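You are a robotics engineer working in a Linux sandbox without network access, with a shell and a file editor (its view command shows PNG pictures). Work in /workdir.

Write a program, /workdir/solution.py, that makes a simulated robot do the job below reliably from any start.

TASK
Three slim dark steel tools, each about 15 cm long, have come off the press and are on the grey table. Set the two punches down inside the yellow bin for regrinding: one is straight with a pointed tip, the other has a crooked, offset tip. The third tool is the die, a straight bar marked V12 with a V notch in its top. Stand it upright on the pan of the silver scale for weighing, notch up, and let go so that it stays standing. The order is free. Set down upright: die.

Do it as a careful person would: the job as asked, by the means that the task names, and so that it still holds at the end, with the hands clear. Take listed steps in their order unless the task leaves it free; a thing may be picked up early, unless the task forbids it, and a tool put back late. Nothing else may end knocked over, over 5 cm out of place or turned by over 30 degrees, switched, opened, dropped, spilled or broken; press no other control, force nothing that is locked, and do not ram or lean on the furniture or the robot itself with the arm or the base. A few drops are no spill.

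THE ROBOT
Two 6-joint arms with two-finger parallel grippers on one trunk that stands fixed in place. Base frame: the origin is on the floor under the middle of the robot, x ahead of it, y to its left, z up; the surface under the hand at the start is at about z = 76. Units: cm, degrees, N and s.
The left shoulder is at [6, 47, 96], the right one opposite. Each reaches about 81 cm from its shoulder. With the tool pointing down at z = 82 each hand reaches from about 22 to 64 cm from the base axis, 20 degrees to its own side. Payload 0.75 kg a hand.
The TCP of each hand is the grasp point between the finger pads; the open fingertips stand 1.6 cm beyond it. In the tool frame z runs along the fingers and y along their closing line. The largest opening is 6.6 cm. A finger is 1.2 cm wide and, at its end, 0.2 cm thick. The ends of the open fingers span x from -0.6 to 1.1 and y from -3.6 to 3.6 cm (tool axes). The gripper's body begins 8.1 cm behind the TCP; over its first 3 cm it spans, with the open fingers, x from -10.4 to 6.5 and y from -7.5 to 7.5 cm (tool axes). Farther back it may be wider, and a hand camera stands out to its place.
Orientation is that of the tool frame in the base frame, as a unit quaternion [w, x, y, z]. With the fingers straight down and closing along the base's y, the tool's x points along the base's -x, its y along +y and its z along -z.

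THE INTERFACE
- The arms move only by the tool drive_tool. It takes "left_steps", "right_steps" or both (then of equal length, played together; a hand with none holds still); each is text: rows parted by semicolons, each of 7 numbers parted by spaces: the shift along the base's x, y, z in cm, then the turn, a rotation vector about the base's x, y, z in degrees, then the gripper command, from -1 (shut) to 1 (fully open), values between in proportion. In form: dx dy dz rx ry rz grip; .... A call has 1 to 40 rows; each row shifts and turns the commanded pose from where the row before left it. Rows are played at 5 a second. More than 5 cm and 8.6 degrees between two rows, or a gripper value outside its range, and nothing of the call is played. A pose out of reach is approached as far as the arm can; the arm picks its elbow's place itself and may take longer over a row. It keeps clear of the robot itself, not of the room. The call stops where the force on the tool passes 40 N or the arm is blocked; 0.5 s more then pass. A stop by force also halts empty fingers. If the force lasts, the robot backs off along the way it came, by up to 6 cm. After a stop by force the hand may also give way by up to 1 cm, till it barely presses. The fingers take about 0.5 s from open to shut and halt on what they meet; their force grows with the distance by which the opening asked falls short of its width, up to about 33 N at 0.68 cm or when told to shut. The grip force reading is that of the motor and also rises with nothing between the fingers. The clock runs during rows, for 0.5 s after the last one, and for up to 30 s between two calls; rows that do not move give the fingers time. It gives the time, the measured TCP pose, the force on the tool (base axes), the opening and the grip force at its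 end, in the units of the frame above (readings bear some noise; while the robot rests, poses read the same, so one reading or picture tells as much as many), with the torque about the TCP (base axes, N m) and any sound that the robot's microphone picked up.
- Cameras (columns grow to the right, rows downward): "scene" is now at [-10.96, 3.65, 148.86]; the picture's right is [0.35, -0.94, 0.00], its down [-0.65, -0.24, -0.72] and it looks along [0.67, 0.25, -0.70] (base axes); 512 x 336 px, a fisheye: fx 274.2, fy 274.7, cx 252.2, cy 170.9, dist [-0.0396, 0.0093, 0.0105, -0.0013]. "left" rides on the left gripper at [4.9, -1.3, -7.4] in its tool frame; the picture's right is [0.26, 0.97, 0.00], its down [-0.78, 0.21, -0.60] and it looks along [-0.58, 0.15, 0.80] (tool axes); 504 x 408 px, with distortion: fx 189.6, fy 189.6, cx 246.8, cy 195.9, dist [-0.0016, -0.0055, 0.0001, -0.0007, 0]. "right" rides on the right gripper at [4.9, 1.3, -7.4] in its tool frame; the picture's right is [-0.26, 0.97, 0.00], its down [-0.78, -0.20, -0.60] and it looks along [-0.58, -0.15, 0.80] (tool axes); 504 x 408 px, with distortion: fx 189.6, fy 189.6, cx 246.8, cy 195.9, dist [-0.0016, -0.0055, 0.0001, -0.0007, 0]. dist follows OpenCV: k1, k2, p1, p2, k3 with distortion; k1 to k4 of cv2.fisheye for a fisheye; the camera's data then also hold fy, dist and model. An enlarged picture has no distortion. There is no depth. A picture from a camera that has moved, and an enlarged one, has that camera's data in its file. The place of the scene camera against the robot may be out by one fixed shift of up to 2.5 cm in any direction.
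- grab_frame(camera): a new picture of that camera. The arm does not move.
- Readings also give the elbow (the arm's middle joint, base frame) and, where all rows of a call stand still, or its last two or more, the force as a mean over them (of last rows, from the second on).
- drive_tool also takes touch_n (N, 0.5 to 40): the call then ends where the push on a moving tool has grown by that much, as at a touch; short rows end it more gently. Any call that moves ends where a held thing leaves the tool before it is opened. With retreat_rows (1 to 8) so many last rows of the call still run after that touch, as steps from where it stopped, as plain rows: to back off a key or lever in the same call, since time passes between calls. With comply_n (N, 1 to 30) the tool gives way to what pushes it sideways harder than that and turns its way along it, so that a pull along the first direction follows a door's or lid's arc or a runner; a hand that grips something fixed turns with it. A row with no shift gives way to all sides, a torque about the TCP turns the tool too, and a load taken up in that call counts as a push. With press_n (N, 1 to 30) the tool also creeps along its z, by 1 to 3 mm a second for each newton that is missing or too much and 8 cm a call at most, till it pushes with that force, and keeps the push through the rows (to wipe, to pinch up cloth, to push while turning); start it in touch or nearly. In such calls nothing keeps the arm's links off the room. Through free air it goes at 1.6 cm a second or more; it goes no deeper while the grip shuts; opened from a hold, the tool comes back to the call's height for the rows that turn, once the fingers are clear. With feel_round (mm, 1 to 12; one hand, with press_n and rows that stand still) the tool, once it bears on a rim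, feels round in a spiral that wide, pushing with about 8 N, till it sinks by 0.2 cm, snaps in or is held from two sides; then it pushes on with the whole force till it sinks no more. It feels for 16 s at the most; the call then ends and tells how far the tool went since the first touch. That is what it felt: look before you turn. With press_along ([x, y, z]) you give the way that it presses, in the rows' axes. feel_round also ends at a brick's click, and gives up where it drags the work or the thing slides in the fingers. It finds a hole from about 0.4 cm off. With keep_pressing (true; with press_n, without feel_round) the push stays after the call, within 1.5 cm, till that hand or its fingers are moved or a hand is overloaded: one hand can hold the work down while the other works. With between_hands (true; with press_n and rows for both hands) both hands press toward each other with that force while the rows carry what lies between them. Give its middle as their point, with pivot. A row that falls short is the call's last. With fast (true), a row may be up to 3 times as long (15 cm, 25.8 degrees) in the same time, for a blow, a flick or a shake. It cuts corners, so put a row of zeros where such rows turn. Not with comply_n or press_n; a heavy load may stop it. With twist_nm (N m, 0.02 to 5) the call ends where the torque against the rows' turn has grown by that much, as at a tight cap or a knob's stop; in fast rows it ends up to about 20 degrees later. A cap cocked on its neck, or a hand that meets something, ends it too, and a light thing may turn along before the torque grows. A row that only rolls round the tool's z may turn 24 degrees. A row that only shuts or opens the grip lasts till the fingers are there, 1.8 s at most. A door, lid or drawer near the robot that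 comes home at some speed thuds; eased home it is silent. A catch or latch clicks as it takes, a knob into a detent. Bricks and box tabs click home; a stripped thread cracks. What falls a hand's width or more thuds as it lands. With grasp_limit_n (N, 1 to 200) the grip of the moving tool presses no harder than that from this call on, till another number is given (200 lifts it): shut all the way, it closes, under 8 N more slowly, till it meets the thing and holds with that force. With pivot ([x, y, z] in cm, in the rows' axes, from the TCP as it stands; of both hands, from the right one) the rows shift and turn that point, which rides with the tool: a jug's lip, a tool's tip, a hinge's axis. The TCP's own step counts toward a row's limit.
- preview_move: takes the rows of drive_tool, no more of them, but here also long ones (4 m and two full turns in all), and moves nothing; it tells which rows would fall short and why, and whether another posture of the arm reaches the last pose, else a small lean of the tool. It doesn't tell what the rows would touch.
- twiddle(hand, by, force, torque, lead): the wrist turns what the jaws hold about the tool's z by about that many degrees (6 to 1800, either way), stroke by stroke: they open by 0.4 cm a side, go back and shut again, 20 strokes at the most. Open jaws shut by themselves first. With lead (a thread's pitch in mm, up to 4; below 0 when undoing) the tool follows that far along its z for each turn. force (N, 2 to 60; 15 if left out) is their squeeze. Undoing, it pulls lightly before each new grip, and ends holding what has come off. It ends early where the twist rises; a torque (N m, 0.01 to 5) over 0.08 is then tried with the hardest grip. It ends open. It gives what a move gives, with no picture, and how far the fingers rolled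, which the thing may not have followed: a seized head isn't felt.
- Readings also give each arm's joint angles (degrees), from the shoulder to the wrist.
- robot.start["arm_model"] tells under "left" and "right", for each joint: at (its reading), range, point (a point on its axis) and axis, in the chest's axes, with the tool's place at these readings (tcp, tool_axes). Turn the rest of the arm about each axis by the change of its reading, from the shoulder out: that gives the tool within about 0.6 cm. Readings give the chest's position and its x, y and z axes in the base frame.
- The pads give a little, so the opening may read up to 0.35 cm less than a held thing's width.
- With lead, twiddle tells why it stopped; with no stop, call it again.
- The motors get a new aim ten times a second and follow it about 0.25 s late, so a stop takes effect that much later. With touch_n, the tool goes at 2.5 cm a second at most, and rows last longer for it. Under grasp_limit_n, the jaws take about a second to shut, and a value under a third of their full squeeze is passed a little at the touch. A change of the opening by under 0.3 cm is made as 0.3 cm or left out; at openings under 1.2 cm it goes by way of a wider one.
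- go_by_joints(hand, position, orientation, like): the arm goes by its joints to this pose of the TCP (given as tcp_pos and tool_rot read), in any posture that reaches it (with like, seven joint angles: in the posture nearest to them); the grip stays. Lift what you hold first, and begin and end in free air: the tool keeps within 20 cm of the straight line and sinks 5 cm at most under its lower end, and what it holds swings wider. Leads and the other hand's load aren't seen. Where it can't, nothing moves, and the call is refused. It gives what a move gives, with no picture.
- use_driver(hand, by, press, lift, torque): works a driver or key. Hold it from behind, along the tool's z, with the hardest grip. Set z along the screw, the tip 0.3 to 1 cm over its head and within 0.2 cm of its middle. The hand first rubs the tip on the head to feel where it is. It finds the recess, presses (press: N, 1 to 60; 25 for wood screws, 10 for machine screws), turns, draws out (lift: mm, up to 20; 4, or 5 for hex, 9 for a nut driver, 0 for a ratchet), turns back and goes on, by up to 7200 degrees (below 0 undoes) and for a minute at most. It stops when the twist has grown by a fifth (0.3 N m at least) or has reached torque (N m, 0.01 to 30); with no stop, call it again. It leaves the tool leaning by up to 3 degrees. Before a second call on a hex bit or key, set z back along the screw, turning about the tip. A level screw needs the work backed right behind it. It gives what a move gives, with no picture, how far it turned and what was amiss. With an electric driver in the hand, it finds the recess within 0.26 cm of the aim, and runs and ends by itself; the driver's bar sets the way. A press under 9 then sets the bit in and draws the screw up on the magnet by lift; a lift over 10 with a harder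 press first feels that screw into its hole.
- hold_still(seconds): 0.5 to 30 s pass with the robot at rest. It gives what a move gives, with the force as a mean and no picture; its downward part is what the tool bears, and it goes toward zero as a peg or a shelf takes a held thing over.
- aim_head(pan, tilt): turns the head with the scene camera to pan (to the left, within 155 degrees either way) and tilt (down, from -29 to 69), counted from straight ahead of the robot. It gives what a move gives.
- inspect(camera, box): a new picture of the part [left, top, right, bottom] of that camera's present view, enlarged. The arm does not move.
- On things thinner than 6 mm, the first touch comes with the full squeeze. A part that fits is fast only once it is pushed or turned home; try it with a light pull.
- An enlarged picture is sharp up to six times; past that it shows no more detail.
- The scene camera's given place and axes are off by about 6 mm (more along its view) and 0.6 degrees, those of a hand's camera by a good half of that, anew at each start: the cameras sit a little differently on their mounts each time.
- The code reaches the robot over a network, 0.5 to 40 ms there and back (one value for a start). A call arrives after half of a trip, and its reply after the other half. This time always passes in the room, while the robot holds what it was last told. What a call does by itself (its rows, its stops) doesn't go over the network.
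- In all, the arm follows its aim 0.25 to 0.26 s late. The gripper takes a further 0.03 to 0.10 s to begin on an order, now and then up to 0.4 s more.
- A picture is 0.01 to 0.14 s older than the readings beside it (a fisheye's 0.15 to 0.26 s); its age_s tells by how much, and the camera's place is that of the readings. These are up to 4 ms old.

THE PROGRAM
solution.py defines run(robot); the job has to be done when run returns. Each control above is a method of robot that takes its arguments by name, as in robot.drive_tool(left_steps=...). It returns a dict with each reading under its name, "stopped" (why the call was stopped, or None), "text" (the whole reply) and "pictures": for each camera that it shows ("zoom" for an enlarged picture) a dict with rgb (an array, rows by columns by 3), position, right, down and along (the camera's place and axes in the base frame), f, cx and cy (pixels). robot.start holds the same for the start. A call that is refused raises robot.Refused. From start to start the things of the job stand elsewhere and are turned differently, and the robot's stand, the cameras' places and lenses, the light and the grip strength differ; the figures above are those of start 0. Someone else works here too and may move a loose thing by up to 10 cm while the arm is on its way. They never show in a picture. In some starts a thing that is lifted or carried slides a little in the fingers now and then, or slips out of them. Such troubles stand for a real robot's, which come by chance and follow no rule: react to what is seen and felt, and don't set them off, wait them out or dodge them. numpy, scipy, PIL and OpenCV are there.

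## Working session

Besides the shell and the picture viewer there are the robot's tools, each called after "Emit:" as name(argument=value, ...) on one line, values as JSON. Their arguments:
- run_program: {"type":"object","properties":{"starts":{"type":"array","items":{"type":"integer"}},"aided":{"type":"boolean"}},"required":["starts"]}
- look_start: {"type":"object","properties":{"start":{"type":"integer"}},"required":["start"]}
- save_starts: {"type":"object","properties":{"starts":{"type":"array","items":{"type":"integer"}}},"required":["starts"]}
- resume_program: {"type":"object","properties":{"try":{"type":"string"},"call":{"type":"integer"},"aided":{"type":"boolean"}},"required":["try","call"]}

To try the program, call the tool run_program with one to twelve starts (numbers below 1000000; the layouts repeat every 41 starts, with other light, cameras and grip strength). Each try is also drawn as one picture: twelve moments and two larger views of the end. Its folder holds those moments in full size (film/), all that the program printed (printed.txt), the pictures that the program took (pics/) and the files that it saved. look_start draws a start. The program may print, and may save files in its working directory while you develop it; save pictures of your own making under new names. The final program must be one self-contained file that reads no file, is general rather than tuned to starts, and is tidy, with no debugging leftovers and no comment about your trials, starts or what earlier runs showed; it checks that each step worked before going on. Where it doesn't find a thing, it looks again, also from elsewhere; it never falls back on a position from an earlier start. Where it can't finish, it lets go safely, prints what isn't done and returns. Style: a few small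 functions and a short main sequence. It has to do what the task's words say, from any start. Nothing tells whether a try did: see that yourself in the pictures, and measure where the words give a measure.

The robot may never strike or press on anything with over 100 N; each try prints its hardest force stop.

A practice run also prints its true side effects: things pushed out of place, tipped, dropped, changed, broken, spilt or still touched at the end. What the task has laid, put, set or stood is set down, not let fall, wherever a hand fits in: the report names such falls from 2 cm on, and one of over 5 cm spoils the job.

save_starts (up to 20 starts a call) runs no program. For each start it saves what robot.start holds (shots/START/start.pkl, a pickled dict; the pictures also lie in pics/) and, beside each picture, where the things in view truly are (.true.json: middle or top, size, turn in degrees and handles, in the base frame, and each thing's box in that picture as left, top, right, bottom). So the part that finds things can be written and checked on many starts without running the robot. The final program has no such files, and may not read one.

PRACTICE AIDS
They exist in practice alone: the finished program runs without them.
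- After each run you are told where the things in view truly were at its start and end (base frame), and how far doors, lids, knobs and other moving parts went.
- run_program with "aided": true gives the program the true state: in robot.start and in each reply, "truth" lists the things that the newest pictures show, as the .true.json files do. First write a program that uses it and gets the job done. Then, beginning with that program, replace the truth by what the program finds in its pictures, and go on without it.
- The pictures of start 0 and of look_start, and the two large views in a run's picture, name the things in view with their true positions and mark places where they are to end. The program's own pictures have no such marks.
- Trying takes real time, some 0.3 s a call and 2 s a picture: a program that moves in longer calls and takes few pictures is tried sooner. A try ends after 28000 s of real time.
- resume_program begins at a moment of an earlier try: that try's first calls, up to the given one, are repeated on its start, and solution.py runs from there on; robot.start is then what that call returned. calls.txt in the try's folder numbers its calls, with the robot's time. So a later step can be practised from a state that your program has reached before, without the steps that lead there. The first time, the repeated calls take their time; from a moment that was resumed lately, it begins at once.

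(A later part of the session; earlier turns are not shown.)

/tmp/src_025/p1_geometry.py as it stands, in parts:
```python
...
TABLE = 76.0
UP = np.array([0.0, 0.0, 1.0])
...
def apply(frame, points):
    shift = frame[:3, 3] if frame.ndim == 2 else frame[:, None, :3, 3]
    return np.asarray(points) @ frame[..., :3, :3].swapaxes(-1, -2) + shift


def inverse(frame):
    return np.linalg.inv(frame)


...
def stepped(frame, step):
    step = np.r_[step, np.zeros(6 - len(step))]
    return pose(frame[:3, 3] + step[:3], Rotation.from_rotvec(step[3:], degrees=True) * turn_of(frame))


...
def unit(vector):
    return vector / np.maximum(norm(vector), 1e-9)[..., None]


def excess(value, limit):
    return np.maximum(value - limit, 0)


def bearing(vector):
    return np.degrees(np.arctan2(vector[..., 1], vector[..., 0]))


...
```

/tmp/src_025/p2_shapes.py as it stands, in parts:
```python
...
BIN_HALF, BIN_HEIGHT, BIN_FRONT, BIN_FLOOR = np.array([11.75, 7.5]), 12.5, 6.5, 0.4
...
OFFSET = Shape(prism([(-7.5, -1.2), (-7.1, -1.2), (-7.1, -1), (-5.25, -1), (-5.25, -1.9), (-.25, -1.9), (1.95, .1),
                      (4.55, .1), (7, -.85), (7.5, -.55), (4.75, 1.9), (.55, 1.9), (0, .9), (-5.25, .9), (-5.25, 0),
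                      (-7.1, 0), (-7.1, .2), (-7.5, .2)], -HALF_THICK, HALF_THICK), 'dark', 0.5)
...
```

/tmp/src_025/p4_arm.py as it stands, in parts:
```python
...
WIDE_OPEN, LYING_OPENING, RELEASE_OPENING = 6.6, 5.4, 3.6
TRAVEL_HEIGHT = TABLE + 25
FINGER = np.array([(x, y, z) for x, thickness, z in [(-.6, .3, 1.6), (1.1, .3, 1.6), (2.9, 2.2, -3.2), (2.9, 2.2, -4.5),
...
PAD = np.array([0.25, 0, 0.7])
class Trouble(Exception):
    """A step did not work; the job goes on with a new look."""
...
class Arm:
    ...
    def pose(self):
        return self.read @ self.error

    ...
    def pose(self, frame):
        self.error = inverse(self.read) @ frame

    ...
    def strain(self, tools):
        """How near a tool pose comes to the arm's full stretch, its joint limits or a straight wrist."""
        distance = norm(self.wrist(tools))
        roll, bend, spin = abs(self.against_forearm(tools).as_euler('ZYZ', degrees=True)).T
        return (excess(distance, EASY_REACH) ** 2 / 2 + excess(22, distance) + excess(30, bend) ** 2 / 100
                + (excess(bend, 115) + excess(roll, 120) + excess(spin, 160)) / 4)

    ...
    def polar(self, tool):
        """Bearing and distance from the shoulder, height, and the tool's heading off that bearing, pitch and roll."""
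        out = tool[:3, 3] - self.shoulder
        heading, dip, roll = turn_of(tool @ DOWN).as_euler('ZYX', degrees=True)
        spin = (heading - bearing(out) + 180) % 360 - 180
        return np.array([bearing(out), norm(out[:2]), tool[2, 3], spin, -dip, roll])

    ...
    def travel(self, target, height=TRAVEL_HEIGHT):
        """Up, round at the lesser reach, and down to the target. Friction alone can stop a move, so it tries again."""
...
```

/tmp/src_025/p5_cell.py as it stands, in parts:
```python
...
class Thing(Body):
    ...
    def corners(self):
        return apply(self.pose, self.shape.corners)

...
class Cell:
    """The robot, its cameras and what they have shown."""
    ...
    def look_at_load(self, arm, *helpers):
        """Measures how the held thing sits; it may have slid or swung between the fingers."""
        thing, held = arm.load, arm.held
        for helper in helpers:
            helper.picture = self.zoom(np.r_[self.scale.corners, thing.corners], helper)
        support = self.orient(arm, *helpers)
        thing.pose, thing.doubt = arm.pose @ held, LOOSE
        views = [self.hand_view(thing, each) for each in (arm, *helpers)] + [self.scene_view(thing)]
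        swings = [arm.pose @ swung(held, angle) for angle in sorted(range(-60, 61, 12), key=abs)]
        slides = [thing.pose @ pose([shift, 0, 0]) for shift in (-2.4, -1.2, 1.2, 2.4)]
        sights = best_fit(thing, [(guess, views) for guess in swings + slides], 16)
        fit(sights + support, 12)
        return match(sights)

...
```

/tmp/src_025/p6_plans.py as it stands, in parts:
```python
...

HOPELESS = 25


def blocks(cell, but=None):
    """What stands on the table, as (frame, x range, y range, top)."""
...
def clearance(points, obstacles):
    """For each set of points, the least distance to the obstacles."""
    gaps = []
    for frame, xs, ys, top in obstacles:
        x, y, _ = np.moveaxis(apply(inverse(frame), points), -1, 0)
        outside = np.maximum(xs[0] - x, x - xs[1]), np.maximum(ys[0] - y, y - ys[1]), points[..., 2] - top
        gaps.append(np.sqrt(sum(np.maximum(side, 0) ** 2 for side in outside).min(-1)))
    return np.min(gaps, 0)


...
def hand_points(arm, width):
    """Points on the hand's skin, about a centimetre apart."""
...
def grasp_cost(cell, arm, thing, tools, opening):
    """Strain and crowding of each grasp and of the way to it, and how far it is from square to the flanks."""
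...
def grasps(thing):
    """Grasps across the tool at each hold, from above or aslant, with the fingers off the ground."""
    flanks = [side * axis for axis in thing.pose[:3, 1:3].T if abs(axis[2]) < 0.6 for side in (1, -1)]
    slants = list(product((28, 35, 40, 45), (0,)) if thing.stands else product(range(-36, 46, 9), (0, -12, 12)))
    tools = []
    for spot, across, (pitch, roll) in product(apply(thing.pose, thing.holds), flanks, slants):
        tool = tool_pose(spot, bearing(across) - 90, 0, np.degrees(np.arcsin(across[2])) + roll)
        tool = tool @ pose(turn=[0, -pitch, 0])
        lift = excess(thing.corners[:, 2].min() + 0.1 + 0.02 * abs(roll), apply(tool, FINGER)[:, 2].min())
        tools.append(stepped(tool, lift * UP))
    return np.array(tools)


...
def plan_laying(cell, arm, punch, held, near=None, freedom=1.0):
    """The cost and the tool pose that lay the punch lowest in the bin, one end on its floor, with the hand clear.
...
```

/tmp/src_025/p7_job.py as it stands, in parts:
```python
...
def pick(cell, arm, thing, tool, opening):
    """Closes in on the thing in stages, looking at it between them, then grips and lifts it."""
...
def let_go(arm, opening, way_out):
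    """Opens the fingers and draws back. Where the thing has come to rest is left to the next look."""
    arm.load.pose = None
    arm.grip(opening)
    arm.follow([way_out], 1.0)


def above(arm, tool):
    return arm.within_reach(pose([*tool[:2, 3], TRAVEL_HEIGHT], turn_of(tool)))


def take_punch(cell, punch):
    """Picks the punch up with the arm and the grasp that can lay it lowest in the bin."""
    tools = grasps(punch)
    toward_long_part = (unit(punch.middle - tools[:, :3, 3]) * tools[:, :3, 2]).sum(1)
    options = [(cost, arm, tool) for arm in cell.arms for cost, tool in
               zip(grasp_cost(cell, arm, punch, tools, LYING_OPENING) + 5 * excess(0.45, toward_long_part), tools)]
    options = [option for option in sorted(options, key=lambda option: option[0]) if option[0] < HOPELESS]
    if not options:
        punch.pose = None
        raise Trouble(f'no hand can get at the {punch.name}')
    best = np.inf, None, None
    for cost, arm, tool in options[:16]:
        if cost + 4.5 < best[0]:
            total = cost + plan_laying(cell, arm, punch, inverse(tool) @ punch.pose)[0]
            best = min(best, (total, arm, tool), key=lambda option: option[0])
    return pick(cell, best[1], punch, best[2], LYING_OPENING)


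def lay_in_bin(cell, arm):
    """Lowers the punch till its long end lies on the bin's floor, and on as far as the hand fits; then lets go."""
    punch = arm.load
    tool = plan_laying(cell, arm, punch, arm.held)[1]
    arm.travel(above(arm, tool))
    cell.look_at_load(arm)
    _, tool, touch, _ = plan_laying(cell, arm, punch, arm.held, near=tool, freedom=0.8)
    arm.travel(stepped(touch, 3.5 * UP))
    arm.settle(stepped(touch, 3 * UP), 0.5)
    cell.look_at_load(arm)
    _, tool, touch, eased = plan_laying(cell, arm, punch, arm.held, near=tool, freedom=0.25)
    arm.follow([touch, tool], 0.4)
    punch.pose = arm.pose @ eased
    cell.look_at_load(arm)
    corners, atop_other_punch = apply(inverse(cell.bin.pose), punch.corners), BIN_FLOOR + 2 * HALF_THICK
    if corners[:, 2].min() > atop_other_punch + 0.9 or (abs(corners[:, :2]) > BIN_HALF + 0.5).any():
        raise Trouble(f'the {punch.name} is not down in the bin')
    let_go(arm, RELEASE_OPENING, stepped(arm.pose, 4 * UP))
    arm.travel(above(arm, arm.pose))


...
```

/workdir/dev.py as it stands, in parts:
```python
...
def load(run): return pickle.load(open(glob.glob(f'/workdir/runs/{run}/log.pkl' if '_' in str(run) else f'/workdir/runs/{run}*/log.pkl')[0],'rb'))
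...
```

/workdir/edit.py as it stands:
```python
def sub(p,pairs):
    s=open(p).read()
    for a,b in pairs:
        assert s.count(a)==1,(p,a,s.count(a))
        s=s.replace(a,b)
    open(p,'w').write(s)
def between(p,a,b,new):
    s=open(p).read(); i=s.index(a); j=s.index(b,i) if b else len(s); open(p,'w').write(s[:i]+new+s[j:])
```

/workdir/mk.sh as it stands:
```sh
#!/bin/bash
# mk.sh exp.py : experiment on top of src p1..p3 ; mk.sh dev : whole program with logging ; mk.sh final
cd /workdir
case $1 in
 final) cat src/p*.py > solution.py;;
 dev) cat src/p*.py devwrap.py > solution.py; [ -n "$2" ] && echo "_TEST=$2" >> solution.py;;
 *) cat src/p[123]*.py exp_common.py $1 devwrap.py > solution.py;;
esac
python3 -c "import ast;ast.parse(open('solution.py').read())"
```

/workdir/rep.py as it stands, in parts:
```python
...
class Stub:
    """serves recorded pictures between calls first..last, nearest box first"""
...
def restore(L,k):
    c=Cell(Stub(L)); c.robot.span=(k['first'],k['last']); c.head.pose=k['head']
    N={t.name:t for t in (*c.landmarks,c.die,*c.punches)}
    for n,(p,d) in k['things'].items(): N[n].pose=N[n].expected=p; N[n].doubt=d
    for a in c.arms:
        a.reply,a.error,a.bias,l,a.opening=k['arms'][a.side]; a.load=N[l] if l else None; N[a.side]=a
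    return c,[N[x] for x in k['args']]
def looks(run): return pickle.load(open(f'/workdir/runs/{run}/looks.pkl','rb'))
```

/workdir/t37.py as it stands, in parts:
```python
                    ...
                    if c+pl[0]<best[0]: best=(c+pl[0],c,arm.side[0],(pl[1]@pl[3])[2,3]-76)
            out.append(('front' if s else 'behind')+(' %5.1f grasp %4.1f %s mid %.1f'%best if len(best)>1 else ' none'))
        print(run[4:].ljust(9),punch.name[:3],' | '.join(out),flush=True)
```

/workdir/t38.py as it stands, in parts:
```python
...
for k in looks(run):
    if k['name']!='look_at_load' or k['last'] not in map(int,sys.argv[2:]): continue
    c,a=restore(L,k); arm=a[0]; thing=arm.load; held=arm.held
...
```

```bash
cd /workdir; export OMP_NUM_THREADS=1 OPENBLAS_NUM_THREADS=1; cat > t39.py <<'E'
from rep import *
run='025_start111'; L=load(run); K=[k for k in looks(run) if k['last']>=230]
for k in K: b=k['things']['bin'][0]; print(k['name'],k['first'],k['last'],'bin before',b[:2,3].round(1),round(float(bearing(b[:3,0]))))
k0=[k for k in K if k['last']==239][0]; c,a=restore(L,k0); held=a[0].held
for k in K:
    if k['name']!='look_at_load': continue
    c,a=restore(L,k); arm=a[0]
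    nxt=K[K.index(k)+1]; 
    for lab,b in (('before',k['things']['bin'][0]),('after',nxt['things']['bin'][0])):
        c.bin.pose=b; P=arm.pose
        pts=apply(P,hand_points(arm,1.8)); cs=apply(P@held,OFFSET.corners)
        ends=apply(inverse(b),apply(P@held,[(-7.5,-.5,0),(7.5,-.5,0)]))
        print(k['last'],lab,'hand gap %.1f'%clearance(pts,blocks(c)),'punch gap %.1f low %.1f'%(clearance(apply(P@held,OFFSET.points),blocks(c)),cs[:,2].min()),'ends in bin',ends.round(1).tolist())
E
python3 t39.py
```

```text
look_at 227 230 bin before [36.   9.4] -23
look_at_load 235 239 bin before [35.9  9.4] -23
look_at_load 243 247 bin before [35.8  8.7] -23
look_at_load 249 252 bin before [36.2  8. ] -20
look_at_load 255 259 bin before [36.4  8.3] -20
look_at_load 263 267 bin before [33.9  6.9] -19
look_at_load 269 272 bin before [33.1  5. ] -15
look_in_bin 279 282 bin before [33.   4.7] -14
239 before hand gap 12.7 punch gap 12.7 low 100.4 ends in bin [[8.8, 4.4, 26.9], [-4.5, -2.2, 25.5]]
239 after hand gap 13.0 punch gap 13.0 low 100.4 ends in bin [[8.7, 5.1, 26.9], [-4.6, -1.5, 25.5]]
247 before hand gap 0.0 punch gap 1.1 low 78.1 ends in bin [[5.0, 5.4, 2.9], [-5.9, -2.1, 10.0]]
247 after hand gap 0.0 punch gap 0.8 low 78.1 ends in bin [[4.6, 5.6, 2.9], [-6.7, -1.2, 10.0]]
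252 before hand gap 0.0 punch gap 2.1 low 78.0 ends in bin [[6.5, 4.3, 2.8], [-5.9, -1.7, 8.7]]
252 after hand gap 0.0 punch gap 2.4 low 78.0 ends in bin [[6.5, 3.9, 2.8], [-6.0, -2.0, 8.7]]
259 before hand gap 10.0 punch gap 7.9 low 95.1 ends in bin [[4.5, -2.5, 19.9], [-9.5, -2.4, 25.2]]
259 after hand gap 10.7 punch gap 9.2 low 95.1 ends in bin [[6.3, -0.4, 19.9], [-7.7, -0.2, 25.2]]
267 before hand gap 0.0 punch gap 1.1 low 79.5 ends in bin [[6.9, -4.7, 4.2], [-7.6, -2.6, 7.6]]
267 after hand gap 0.0 punch gap 3.0 low 79.5 ends in bin [[6.9, -3.1, 4.2], [-7.4, -0.1, 7.6]]
272 before hand gap 0.0 punch gap 2.6 low 78.2 ends in bin [[7.1, -3.4, 2.9], [-7.4, -1.1, 5.8]]
272 after hand gap 0.0 punch gap 2.9 low 78.2 ends in bin [[7.0, -3.2, 2.9], [-7.4, -0.6, 5.8]]
```

```bash
cd /workdir; export OMP_NUM_THREADS=1 OPENBLAS_NUM_THREADS=1; cat > t40.py <<'E'
from rep import *
import sys,glob,os
runs=sorted(os.path.basename(p) for pat in sys.argv[1:] for p in glob.glob('/workdir/runs/'+pat))
for run in runs:
    L=load(run); K=looks(run); out=[]
    c=Cell(Stub(L))
    for i,k in enumerate(K):
        side=k['args'][0]
        if k['name']!='look_at_load' or k['arms'][side][3]=='die': 
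            if out and out[-1]!='|': out.append('|')
            continue
        arm=c.left if side=='left' else c.right
        arm.reply=k['arms'][side][0]; n=K[i+1]; arm.error=n['arms'][side][1]
        c.bin.pose=n['things']['bin'][0]; c.scale.pose=n['things']['scale'][0]
        g=clearance(apply(arm.pose,hand_points(arm,RELEASE_OPENING)),blocks(c))
        if g<6: out.append('%.1f(z%.1f s%.1f F%.0f)'%(g,arm.pose[2,3],arm.strain(arm.pose),arm.reply[side+'_ft_force'][2]))
    print(run[4:].ljust(9),' '.join(out))
E
python3 t40.py '02[345]_*' | cut -c1-200
cat > t41.py <<'E'
from rep import *
run='025_start111'; L=load(run); K=[k for k in looks(run) if k['last']>=230]
for k in K:
    if k['name']!='look_at_load': continue
    c,a=restore(L,k); arm=a[0]; punch=arm.load
    def rep(lab,r):
        cost,tool,touch,eased=r
        print(k['last'],lab,'cost %.1f gap %.1f strain %.1f'%(cost,clearance(apply(tool,hand_points(arm,RELEASE_OPENING)),blocks(c)),arm.strain(tool)),'tool',tool[:3,3].round(1),arm.polar(tool)[3:].round(),'touch',touch[:3,3].round(1),'mid %.1f'%((tool@eased)[2,3]-76))
    r=plan_laying(c,arm,punch,arm.held); rep('first',r)
    c.look_at_load(arm); rep('near',plan_laying(c,arm,punch,arm.held,near=r[1],freedom=.8)); rep('free',plan_laying(c,arm,punch,arm.held))
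E
python3 t41.py
```

```text
start82   2.2(z85.7 s0.0 F3) 1.4(z81.9 s0.0 F2) | 2.6(z88.8 s0.0 F-3) 1.5(z85.7 s0.2 F2) |
start83   2.9(z88.1 s0.0 F0) 1.1(z81.6 s0.0 F1) | 3.7(z89.8 s0.0 F4) 1.2(z85.1 s0.1 F2) |
start84   4.0(z91.2 s0.0 F3) 1.3(z82.7 s0.0 F5) | 3.1(z87.0 s0.0 F-3) 1.4(z82.0 s0.0 F4) |
start85   2.7(z85.4 s0.0 F3) 1.5(z82.0 s0.0 F4) | 2.3(z89.6 s0.0 F-3) 1.3(z85.5 s0.2 F1) |
start86   2.9(z87.2 s0.0 F-7) 2.0(z83.5 s0.0 F1) | 2.5(z86.1 s0.1 F-2) 1.2(z83.0 s0.0 F2) |
start87   3.8(z88.1 s0.0 F-1) 0.9(z81.5 s0.0 F3) | 2.3(z85.4 s0.0 F-3) 1.5(z82.4 s0.0 F4) |
start88   2.2(z90.6 s1.9 F1) 1.9(z84.8 s0.0 F0) | 1.3(z85.9 s0.3 F1) 1.2(z82.0 s0.0 F3) |
start89   2.5(z85.7 s0.0 F3) 1.6(z82.1 s0.0 F4) | 2.9(z86.7 s0.5 F-4) 1.7(z83.3 s0.0 F4) |
start90   2.4(z85.3 s0.0 F4) 1.4(z81.9 s0.0 F4) | 2.8(z88.2 s0.1 F-4) 1.4(z84.9 s0.0 F-0) |
start91   3.1(z88.9 s0.0 F-4) 1.3(z81.7 s0.0 F1) | 2.9(z87.9 s0.3 F-4) 1.7(z84.6 s0.0 F4) |
start92   3.0(z86.2 s0.0 F3) 1.2(z81.6 s0.0 F4) | 2.6(z86.5 s0.0 F-4) 1.7(z82.4 s0.0 F5) |
start93   3.6(z88.9 s0.0 F6) 1.2(z81.8 s0.0 F4) | 2.6(z87.0 s0.0 F-2) 1.3(z83.2 s0.0 F1) |
start100  3.5(z87.0 s0.0 F3) 1.2(z81.7 s0.0 F4) | 3.9(z89.6 s0.0 F3) 1.6(z86.0 s0.0 F4) |
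start101  3.4(z90.4 s0.0 F-2) 1.5(z82.8 s0.0 F1) | 3.3(z87.1 s1.2 F-0) 1.7(z82.6 s0.0 F7) |
start102  2.3(z85.7 s0.0 F2) 1.5(z82.0 s0.0 F5) | 3.2(z88.6 s0.0 F-1) 1.6(z84.5 s0.1 F3) 1.2(z86.3 s0.0 F3) 1.3(z86.7 s0.0 F3) 2.8(z88.5 s0.0 F-2) 1.4(z85.4 s0.0 F1) |
start103  3.0(z88.7 s0.0 F-3) 2.9(z88.3 s0.0 F22) | 2.2(z88.8 s0.0 F-3) 1.7(z84.2 s0.4 F3) |
start104  3.1(z86.7 s0.0 F3) 1.6(z82.1 s0.0 F4) | 2.7(z90.0 s0.0 F1) 0.9(z84.1 s0.0 F1) |
start105  2.1(z87.0 s0.0 F0) 0.4(z81.2 s0.0 F4) | 2.5(z86.4 s1.5 F-3) 1.6(z83.2 s0.3 F3) |
start94   2.2(z84.4 s0.0 F4) 1.5(z82.0 s0.0 F2) | 2.9(z91.1 s1.3 F-3) 1.2(z87.6 s2.1 F-2) |
start95   1.8(z87.0 s0.0 F4) 1.2(z81.8 s0.0 F2) | 4.1(z91.4 s0.0 F4) 1.1(z84.5 s0.0 F0) |
start96   2.7(z87.7 s0.0 F3) 1.6(z82.2 s0.0 F4) | 2.2(z86.0 s0.0 F2) 1.4(z82.0 s0.0 F4) |
start97   2.4(z87.1 s0.0 F2) 0.6(z81.1 s0.0 F4) | 2.5(z86.4 s0.0 F2) 1.1(z81.6 s0.0 F2) |
start98   2.1(z85.3 s0.0 F2) 0.6(z81.1 s0.0 F3) | 2.6(z85.6 s0.9 F-5) 1.6(z82.2 s0.0 F2) |
start99   4.3(z89.3 s0.1 F-4) 0.6(z81.4 s0.0 F-4) | 3.7(z90.4 s0.0 F-1) 1.3(z86.7 s0.0 F1) |
start106  2.5(z86.8 s0.0 F2) 1.2(z81.8 s0.0 F3) | 3.0(z86.5 s1.2 F-5) 1.5(z82.8 s0.0 F3) |
start107  3.4(z88.1 s0.0 F-1) 1.0(z81.4 s0.0 F-0) | 2.9(z91.5 s0.0 F-4) 1.3(z82.2 s0.0 F1) |
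start108  1.9(z85.2 s0.0 F2) 1.4(z82.2 s0.0 F5) | 2.5(z86.2 s0.9 F-4) 1.4(z83.3 s0.0 F2) |
start109  3.4(z88.9 s0.0 F3) 1.1(z81.8 s0.0 F2) | 2.7(z86.7 s0.8 F-6) 1.7(z83.4 s0.0 F6) |
start110  3.0(z86.8 s0.0 F1) 1.9(z82.3 s0.0 F4) | 1.9(z87.7 s0.0 F-2) 1.2(z84.2 s0.0 F-1) |
start111  3.2(z87.3 s0.0 F3) 1.7(z82.1 s0.0 F4) | 0.0(z84.4 s0.0 F3) 0.0(z83.3 s0.0 F27) 0.2(z83.9 s0.0 F-3) 0.0(z81.9 s0.0 F32) |
start112  2.5(z85.3 s0.0 F3) 1.6(z82.1 s0.0 F4) | 2.4(z86.3 s0.0 F-1) 1.8(z82.5 s0.0 F5) |
start113  2.8(z87.3 s0.0 F2) 1.6(z82.2 s0.0 F4) | 2.2(z85.4 s0.0 F-3) 1.1(z82.7 s0.0 F7) |
start114  3.1(z87.6 s0.0 F1) 0.9(z81.4 s0.0 F3) | 3.5(z90.6 s0.0 F-1) 2.3(z88.6 s0.0 F4) |
start115  1.6(z86.8 s0.0 F-2) 1.6(z82.0 s0.0 F3) | 2.7(z89.9 s0.0 F-1) 1.8(z86.1 s0.1 F1) |
start116  3.1(z88.4 s0.0 F1) 0.8(z81.2 s0.0 F4) | 3.0(z87.8 s0.0 F-2) 1.0(z81.6 s0.0 F2) |
start117  2.5(z86.9 s0.0 F-3) 2.2(z83.5 s0.0 F4) | 2.1(z88.1 s0.0 F1) 0.9(z83.4 s0.0 F1) |
239 first cost 13.0 gap 0.0 strain 0.0 tool [34.1  6.9 78.5] [-64.  24.  12.] touch [34.1  6.9 78.5] mid 1.5
239 near cost 13.4 gap 0.0 strain 0.0 tool [30.6  7.7 78.5] [-97.  -8.  17.] touch [30.6  7.6 78.8] mid 1.8
239 free cost 13.4 gap 0.0 strain 0.0 tool [38.9  4.8 78.5] [ 90.  -5. -20.] touch [38.9  4.8 78.7] mid 1.8
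247 first cost 13.4 gap 0.0 strain 0.0 tool [38.9  4.8 78.5] [ 90.  -5. -20.] touch [38.9  4.8 78.7] mid 1.8
247 near cost 13.5 gap 0.0 strain 0.0 tool [37.9  4.1 78.9] [ 99.   5. -18.] touch [37.7  3.9 79.8] mid 1.8
247 free cost 13.0 gap 0.0 strain 0.0 tool [32.1  5.7 78.5] [-70.   5.  11.] touch [32.1  5.6 78.7] mid 1.5
252 first cost 13.2 gap 0.0 strain 0.0 tool [32.9  5.4 78.5] [-78.  -2.  14.] touch [33.   5.3 79. ] mid 1.6
252 near cost 12.9 gap 0.0 strain 0.0 tool [29.9  5.8 79.2] [-82.   6.   9.] touch [30.   5.8 79.4] mid 1.4
252 free cost 12.9 gap 0.0 strain 0.0 tool [31.9  5.4 79.2] [-77.   6.  10.] touch [31.9  5.4 79.2] mid 1.5
259 first cost 12.9 gap 0.0 strain 0.0 tool [31.9  5.4 79.2] [-77.   6.  10.] touch [31.9  5.4 79.2] mid 1.5
259 near cost 13.2 gap 0.0 strain 0.0 tool [30.4  4.9 78.5] [-70.  17.  10.] touch [30.7  4.7 79.8] mid 1.7
259 free cost 6.4 gap 1.4 strain 0.1 tool [32.8  8.6 84.7] [125. -13. -17.] touch [32.4  8.4 85.1] mid 5.9
267 first cost 6.4 gap 1.4 strain 0.1 tool [32.8  8.6 84.7] [125. -13. -17.] touch [32.4  8.4 85.1] mid 5.9
267 near cost 5.7 gap 1.4 strain 0.0 tool [31.8  6.  83.6] [122. -11.  -9.] touch [31.1  5.7 84.5] mid 5.4
267 free cost 5.7 gap 1.4 strain 0.1 tool [32.5  5.3 83.4] [106.  -8. -10.] touch [32.   5.2 84. ] mid 5.3
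272 first cost 6.3 gap 1.4 strain 0.1 tool [29.7  6.6 83.4] [-120.  -13.    6.] touch [29.7  6.6 83.4] mid 5.5
272 near cost 5.5 gap 1.4 strain 0.0 tool [31.1  5.7 83.3] [-120.  -11.    7.] touch [31.4  5.1 84.1] mid 5.2
272 free cost 5.4 gap 1.4 strain 0.2 tool [29.1  5.9 83. ] [-112.   -5.    7.] touch [29.2  5.7 83.3] mid 5.0
```

```bash
cd /workdir; export OMP_NUM_THREADS=1 OPENBLAS_NUM_THREADS=1; cat edit.py; cat > t42.py <<'E'
from rep import *
import sys,glob,os
runs=sorted(os.path.basename(p) for pat in sys.argv[2:] for p in glob.glob('/workdir/runs/'+pat))
R={}
for run in runs:
    L=load(run); K=looks(run); prev=None
    for k in K:
        side=k['args'][0]; ok=k['name']=='look_at_load' and k['arms'][side][3]!='die'
        if ok and not prev:
            c,a=restore(L,k); arm=a[0]; t0=time.process_time()
            cost,tool,touch,eased=plan_laying(c,arm,arm.load,arm.held)
            R[run,k['last']]=(cost,float(clearance(apply(tool,hand_points(arm,RELEASE_OPENING)),blocks(c))),(tool@eased)[2,3]-76,time.process_time()-t0)
        prev=ok
pickle.dump(R,open(sys.argv[1],'wb'))
E
(python3 t42.py /tmp/old1.pkl '023_*' '024_start9*' & python3 t42.py /tmp/old2.pkl '024_start10*' '025_*'; wait)
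python3 - <<'E'
from edit import sub
sub('src/p6_plans.py',[('''    """For each set of points, the least distance to the obstacles."""
    gaps = []
    for frame, xs, ys, top in obstacles:
        x, y, _ = np.moveaxis(apply(inverse(frame), points), -1, 0)
        outside = np.maximum(xs[0] - x, x - xs[1]), np.maximum(ys[0] - y, y - ys[1]), points[..., 2] - top
        gaps.append(np.sqrt(sum(np.maximum(side, 0) ** 2 for side in outside).min(-1)))
''','''    """For each set of points, the least distance to the obstacles; within one, minus the depth below its top."""
    gaps = []
    for frame, xs, ys, top in obstacles:
        x, y, _ = np.moveaxis(apply(inverse(frame), points), -1, 0)
        aside, over = np.hypot(x - np.clip(x, *xs), y - np.clip(y, *ys)), points[..., 2] - top
        gaps.append(np.where(aside < 0.45, over, np.hypot(aside, np.maximum(over, 0))).min(-1))
''')])
E
(python3 t42.py /tmp/new1.pkl '023_*' '024_start9*' & python3 t42.py /tmp/new2.pkl '024_start10*' '025_*'; wait)
cat > t43.py <<'E'
import pickle,sys,numpy as np
ld=lambda n:{**pickle.load(open(f'/tmp/{n}1.pkl','rb')),**pickle.load(open(f'/tmp/{n}2.pkl','rb'))}
O,N=ld(sys.argv[1]),ld(sys.argv[2])
for k in O:
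    if abs(O[k][0]-N[k][0])>0.4 or N[k][1]<1.2 or N[k][2]>6.5: print(k,np.round(O[k],1),np.round(N[k],1))
print(np.mean(list(O.values()),0).round(2),np.mean(list(N.values()),0).round(2))
E
python3 t43.py old new | head -50
```

```text
def sub(p,pairs):
    s=open(p).read()
    for a,b in pairs:
        assert s.count(a)==1,(p,a,s.count(a))
        s=s.replace(a,b)
    open(p,'w').write(s)
def between(p,a,b,new):
    s=open(p).read(); i=s.index(a); j=s.index(b,i) if b else len(s); open(p,'w').write(s[:i]+new+s[j:])
('023_start87', 166) [3.9 1.4 3.6 0.7] [4.3 1.4 3.8 1.1]
('024_start94', 191) [11.7  1.4  8.4  0.8] [9.3 1.4 8.  1. ]
('024_start99', 170) [7.5 1.4 7.3 0.9] [7.6 1.4 7.1 1.1]
('025_start106', 160) [4.9 1.5 4.3 0.8] [4.2 1.4 4.  1.1]
('025_start111', 239) [13.   0.   1.5  0.8] [8.6 1.4 6.8 1. ]
('025_start114', 161) [9.3 1.4 8.1 0.9] [8.3 1.5 7.8 1. ]
[4.65 1.41 4.23 0.82] [4.55 1.44 4.3  1.05]
```

```bash
cd /workdir; export OMP_NUM_THREADS=1 OPENBLAS_NUM_THREADS=1; python3 - <<'E'
from edit import sub,between
between('src/p7_job.py','def take_punch','def lay_in_bin','''def take_punch(cell, punch):
    """Picks the punch up with the arm and the grasp that can lay it lowest in the bin."""
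    tools, options = grasps(punch), []
    # Its long part should point down from the fingers, and to the side where the hand's camera sees it.
    to_camera, _, down = unit(apply(inverse(tools), [punch.middle]))[:, 0].T
    for arm in cell.arms:
        costs = grasp_cost(cell, arm, punch, tools, LYING_OPENING) + 5 * excess(0.45, down) + (to_camera < 0)
        for alike in np.arange(len(tools)).reshape(-1, len(LYING_SLANTS)):
            options += [(costs[i], arm, tools[i]) for i in alike[costs[alike].argsort()[:3]] if costs[i] < HOPELESS]
    if not options:
        punch.pose = None
        raise Trouble(f'no hand can get at the {punch.name}')
    best = np.inf, None, None
    for cost, arm, tool in sorted(options, key=lambda option: option[0]):
        if cost + 4.2 < best[0]:
            total = cost + plan_laying(cell, arm, punch, inverse(tool) @ punch.pose)[0]
            best = min(best, (total, arm, tool), key=lambda option: option[0])
    return pick(cell, best[1], punch, best[2], LYING_OPENING)


''')
sub('src/p7_job.py',[('''    if corners[:, 2].min() > atop_other_punch + 0.9 or (abs(corners[:, :2]) > BIN_HALF + 0.5).any():
        raise Trouble(f'the {punch.name} is not down in the bin')
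    let_go(arm, RELEASE_OPENING, stepped(arm.pose, 4 * UP))
    arm.travel(above(arm, arm.pose))
''','''    if corners[:, 2].min() < atop_other_punch + 0.9 and (abs(corners[:, :2]) < BIN_HALF + 0.5).all():
        let_go(arm, RELEASE_OPENING, stepped(arm.pose, 4 * UP))
    arm.travel(above(arm, arm.pose))
    if arm.load:
        raise Trouble(f'the {punch.name} did not get down in the bin')
''')])
sub('src/p6_plans.py',[('''HOPELESS = 25
''','''HOPELESS = 25
STANDING_SLANTS, LYING_SLANTS = list(product((28, 35, 40, 45), (0,))), list(product(range(-36, 46, 9), (0, -12, 12)))
'''),('''    slants = list(product((28, 35, 40, 45), (0,)) if thing.stands else product(range(-36, 46, 9), (0, -12, 12)))
    tools = []
''','''    tools, slants = [], STANDING_SLANTS if thing.stands else LYING_SLANTS
''')])
sub('src/p4_arm.py',[('TRAVEL_HEIGHT = TABLE + 25','TRAVEL_HEIGHT = TABLE + 27')])
sub('src/p5_cell.py',[('''        slides = [thing.pose''','''        if thing in self.punches:
            swings = [guess for guess in swings if guess[2, 3] < thing.pose[2, 3] + 0.01]  # It can only swing down.
        slides = [thing.pose''')])
E
cat > t44.py <<'E'
import dev
from rep import *
import sys,glob,os
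runs=sorted(os.path.basename(p) for pat in sys.argv[1:] for p in glob.glob('/workdir/runs/'+pat))
for run in runs:
    K=looks(run); L=load(run); seen=set()
    for k in K:
        if k['name']!='look_at' or 'punch' not in k['args'][0] or k['args'][0] in seen: continue
        seen.add(k['args'][0]); cell,a=restore(L,k); punch=a[0]
        dev.pick=lambda c,arm,p,t,o:(arm,t)
        t0=time.process_time(); arm,t=dev.take_punch(cell,punch); dt=time.process_time()-t0
        held=inverse(t)@punch.pose; pl=plan_laying(cell,arm,punch,held); pad=apply(inverse(held),PAD); long=-np.sign(pad[0])*held[:3,0]
        print(run[9:].ljust(3),punch.name[:3],arm.side[0],'a%4.0f p%4.1f cost %4.1f mid %.1f %2.0fs'%(np.degrees(np.arctan2(long[0],long[2])),pad[0],pl[0],(pl[1]@pl[3])[2,3]-76,dt),end=' | ' if len(seen)==1 else '\n',flush=True)
E
(python3 t44.py '023_*' '024_start9*' > /tmp/a1.txt &  python3 t44.py '024_start10*' '025_*' > /tmp/a2.txt; wait); cat /tmp/a1.txt /tmp/a2.txt | cut -c1-120
```

```text
82  str l a  72 p 2.7 cost  3.9 mid 3.8  1s | 82  off r a  72 p 2.8 cost  6.0 mid 5.7 10s
83  str l a  54 p 2.6 cost  4.0 mid 3.8  1s | 83  off r a  81 p-3.3 cost  6.4 mid 6.3 14s
84  str l a  54 p 2.6 cost  3.9 mid 3.8  3s | 84  off l a -63 p-3.6 cost  3.6 mid 3.5 12s
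85  str l a  54 p 2.6 cost  4.0 mid 3.8  2s | 85  off r a  72 p 2.8 cost  6.3 mid 5.9 14s
86  str l a  54 p 2.6 cost  4.0 mid 3.8  1s | 86  off r a -45 p 3.0 cost  4.3 mid 4.2  9s
87  str l a  54 p 2.6 cost  3.9 mid 3.8  1s | 87  off r a  54 p 2.7 cost  4.1 mid 4.1  1s
88  str l a  63 p 2.7 cost  3.8 mid 3.8  1s | 88  off r a  54 p 2.7 cost  3.9 mid 3.8  1s
89  str l a  54 p 2.6 cost  3.9 mid 3.7  3s | 89  off r a  54 p 2.7 cost  4.3 mid 4.1  3s
90  str l a  72 p 2.7 cost  3.9 mid 3.8  1s | 90  off r a  72 p 2.8 cost  5.8 mid 5.7 13s
91  str l a  63 p 2.7 cost  3.8 mid 3.8  1s | 91  off r a  72 p 2.8 cost  4.8 mid 4.7  5s
92  str l a  72 p 2.7 cost  3.8 mid 3.8  2s | 92  off l a -63 p-3.6 cost  3.6 mid 3.5 12s
93  str l a  54 p 2.6 cost  3.9 mid 3.8  1s | 93  off r a  90 p-3.4 cost  5.1 mid 4.9  8s
94  str l a  72 p 2.7 cost  3.9 mid 3.8  1s | 94  off l a -72 p-3.7 cost  3.6 mid 3.6  8s
95  str l a  63 p 2.7 cost  3.8 mid 3.7  1s | 95  off r a  72 p 2.8 cost  5.8 mid 5.6 10s
96  str l a  54 p 2.6 cost  3.9 mid 3.7  1s | 96  off l a -63 p-3.6 cost  3.6 mid 3.6  7s
97  str l a  63 p 2.7 cost  3.8 mid 3.7  1s | 97  off l a -63 p-3.6 cost  3.6 mid 3.5  8s
98  str l a  54 p 2.6 cost  3.9 mid 3.8  3s | 98  off r a  54 p 2.7 cost  3.9 mid 3.7  1s
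99  str l a  54 p 2.6 cost  3.9 mid 3.7  1s | 99  off r a  54 p 2.7 cost  8.0 mid 7.4 14s
100 str l a  54 p 2.6 cost  3.9 mid 3.7  1s | 100 off r a  72 p 2.8 cost  7.0 mid 6.6 13s
101 str l a  72 p-3.2 cost  3.7 mid 3.7  1s | 101 off r a  54 p 2.7 cost  3.9 mid 3.8  1s
102 str l a  72 p 2.7 cost  3.9 mid 3.8  1s | 102 off r a  54 p 2.7 cost  4.8 mid 4.5  5s
103 str l a  54 p 2.6 cost  3.9 mid 3.8  1s | 103 off r a  72 p 2.8 cost  5.6 mid 5.4  8s
104 str l a  63 p 2.7 cost  3.9 mid 3.8  1s | 104 off r a  72 p 2.8 cost  6.3 mid 6.0 11s
105 str l a  72 p 2.7 cost  3.9 mid 3.9  1s | 105 off r a  72 p 2.8 cost  5.7 mid 5.6  9s
106 str l a  63 p 2.7 cost  3.8 mid 3.7  1s | 106 off r a  72 p 2.8 cost  4.9 mid 4.8  3s
107 str l a  54 p 2.6 cost  4.0 mid 3.8  1s | 107 off l a -63 p-3.6 cost  3.6 mid 3.5  8s
108 str l a  72 p 2.7 cost  3.9 mid 3.9  1s | 108 off r a  81 p-3.3 cost  5.1 mid 4.9 11s
109 str l a  54 p 2.6 cost  3.9 mid 3.7  1s | 109 off r a  54 p 2.7 cost  4.9 mid 4.5  7s
110 str l a -54 p-3.5 cost  3.8 mid 3.6  1s | 110 off r a  72 p 2.8 cost  5.6 mid 5.4 12s
111 str l a  54 p 2.6 cost  3.9 mid 3.8  1s | 111 off l a -63 p-3.6 cost  3.6 mid 3.5 13s
112 str l a  72 p 2.7 cost  3.9 mid 3.8  3s | 112 off l a -63 p-3.6 cost  3.6 mid 3.6  8s
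113 str l a  54 p 2.6 cost  3.9 mid 3.8  1s | 113 off l a -63 p-3.6 cost  3.6 mid 3.5 10s
114 str l a  63 p 2.7 cost  3.8 mid 3.7  1s | 114 off l a -72 p-3.7 cost  3.6 mid 3.6 14s
115 str l a  54 p 2.6 cost  4.0 mid 3.8  1s | 115 off r a -72 p 3.3 cost  6.6 mid 6.3 13s
116 str l a  54 p 2.6 cost  3.9 mid 3.8  1s | 116 off l a -54 p-3.5 cost  3.7 mid 3.6  9s
117 str l a  54 p 2.6 cost  3.9 mid 3.8  1s | 117 off r a  54 p 2.7 cost  5.1 mid 4.1  3s
```

```bash
cd /workdir; ./mk.sh dev; awk 'length>120' src/p*.py | head; cp -r src /tmp/src_026
```

```text
(no output)
```

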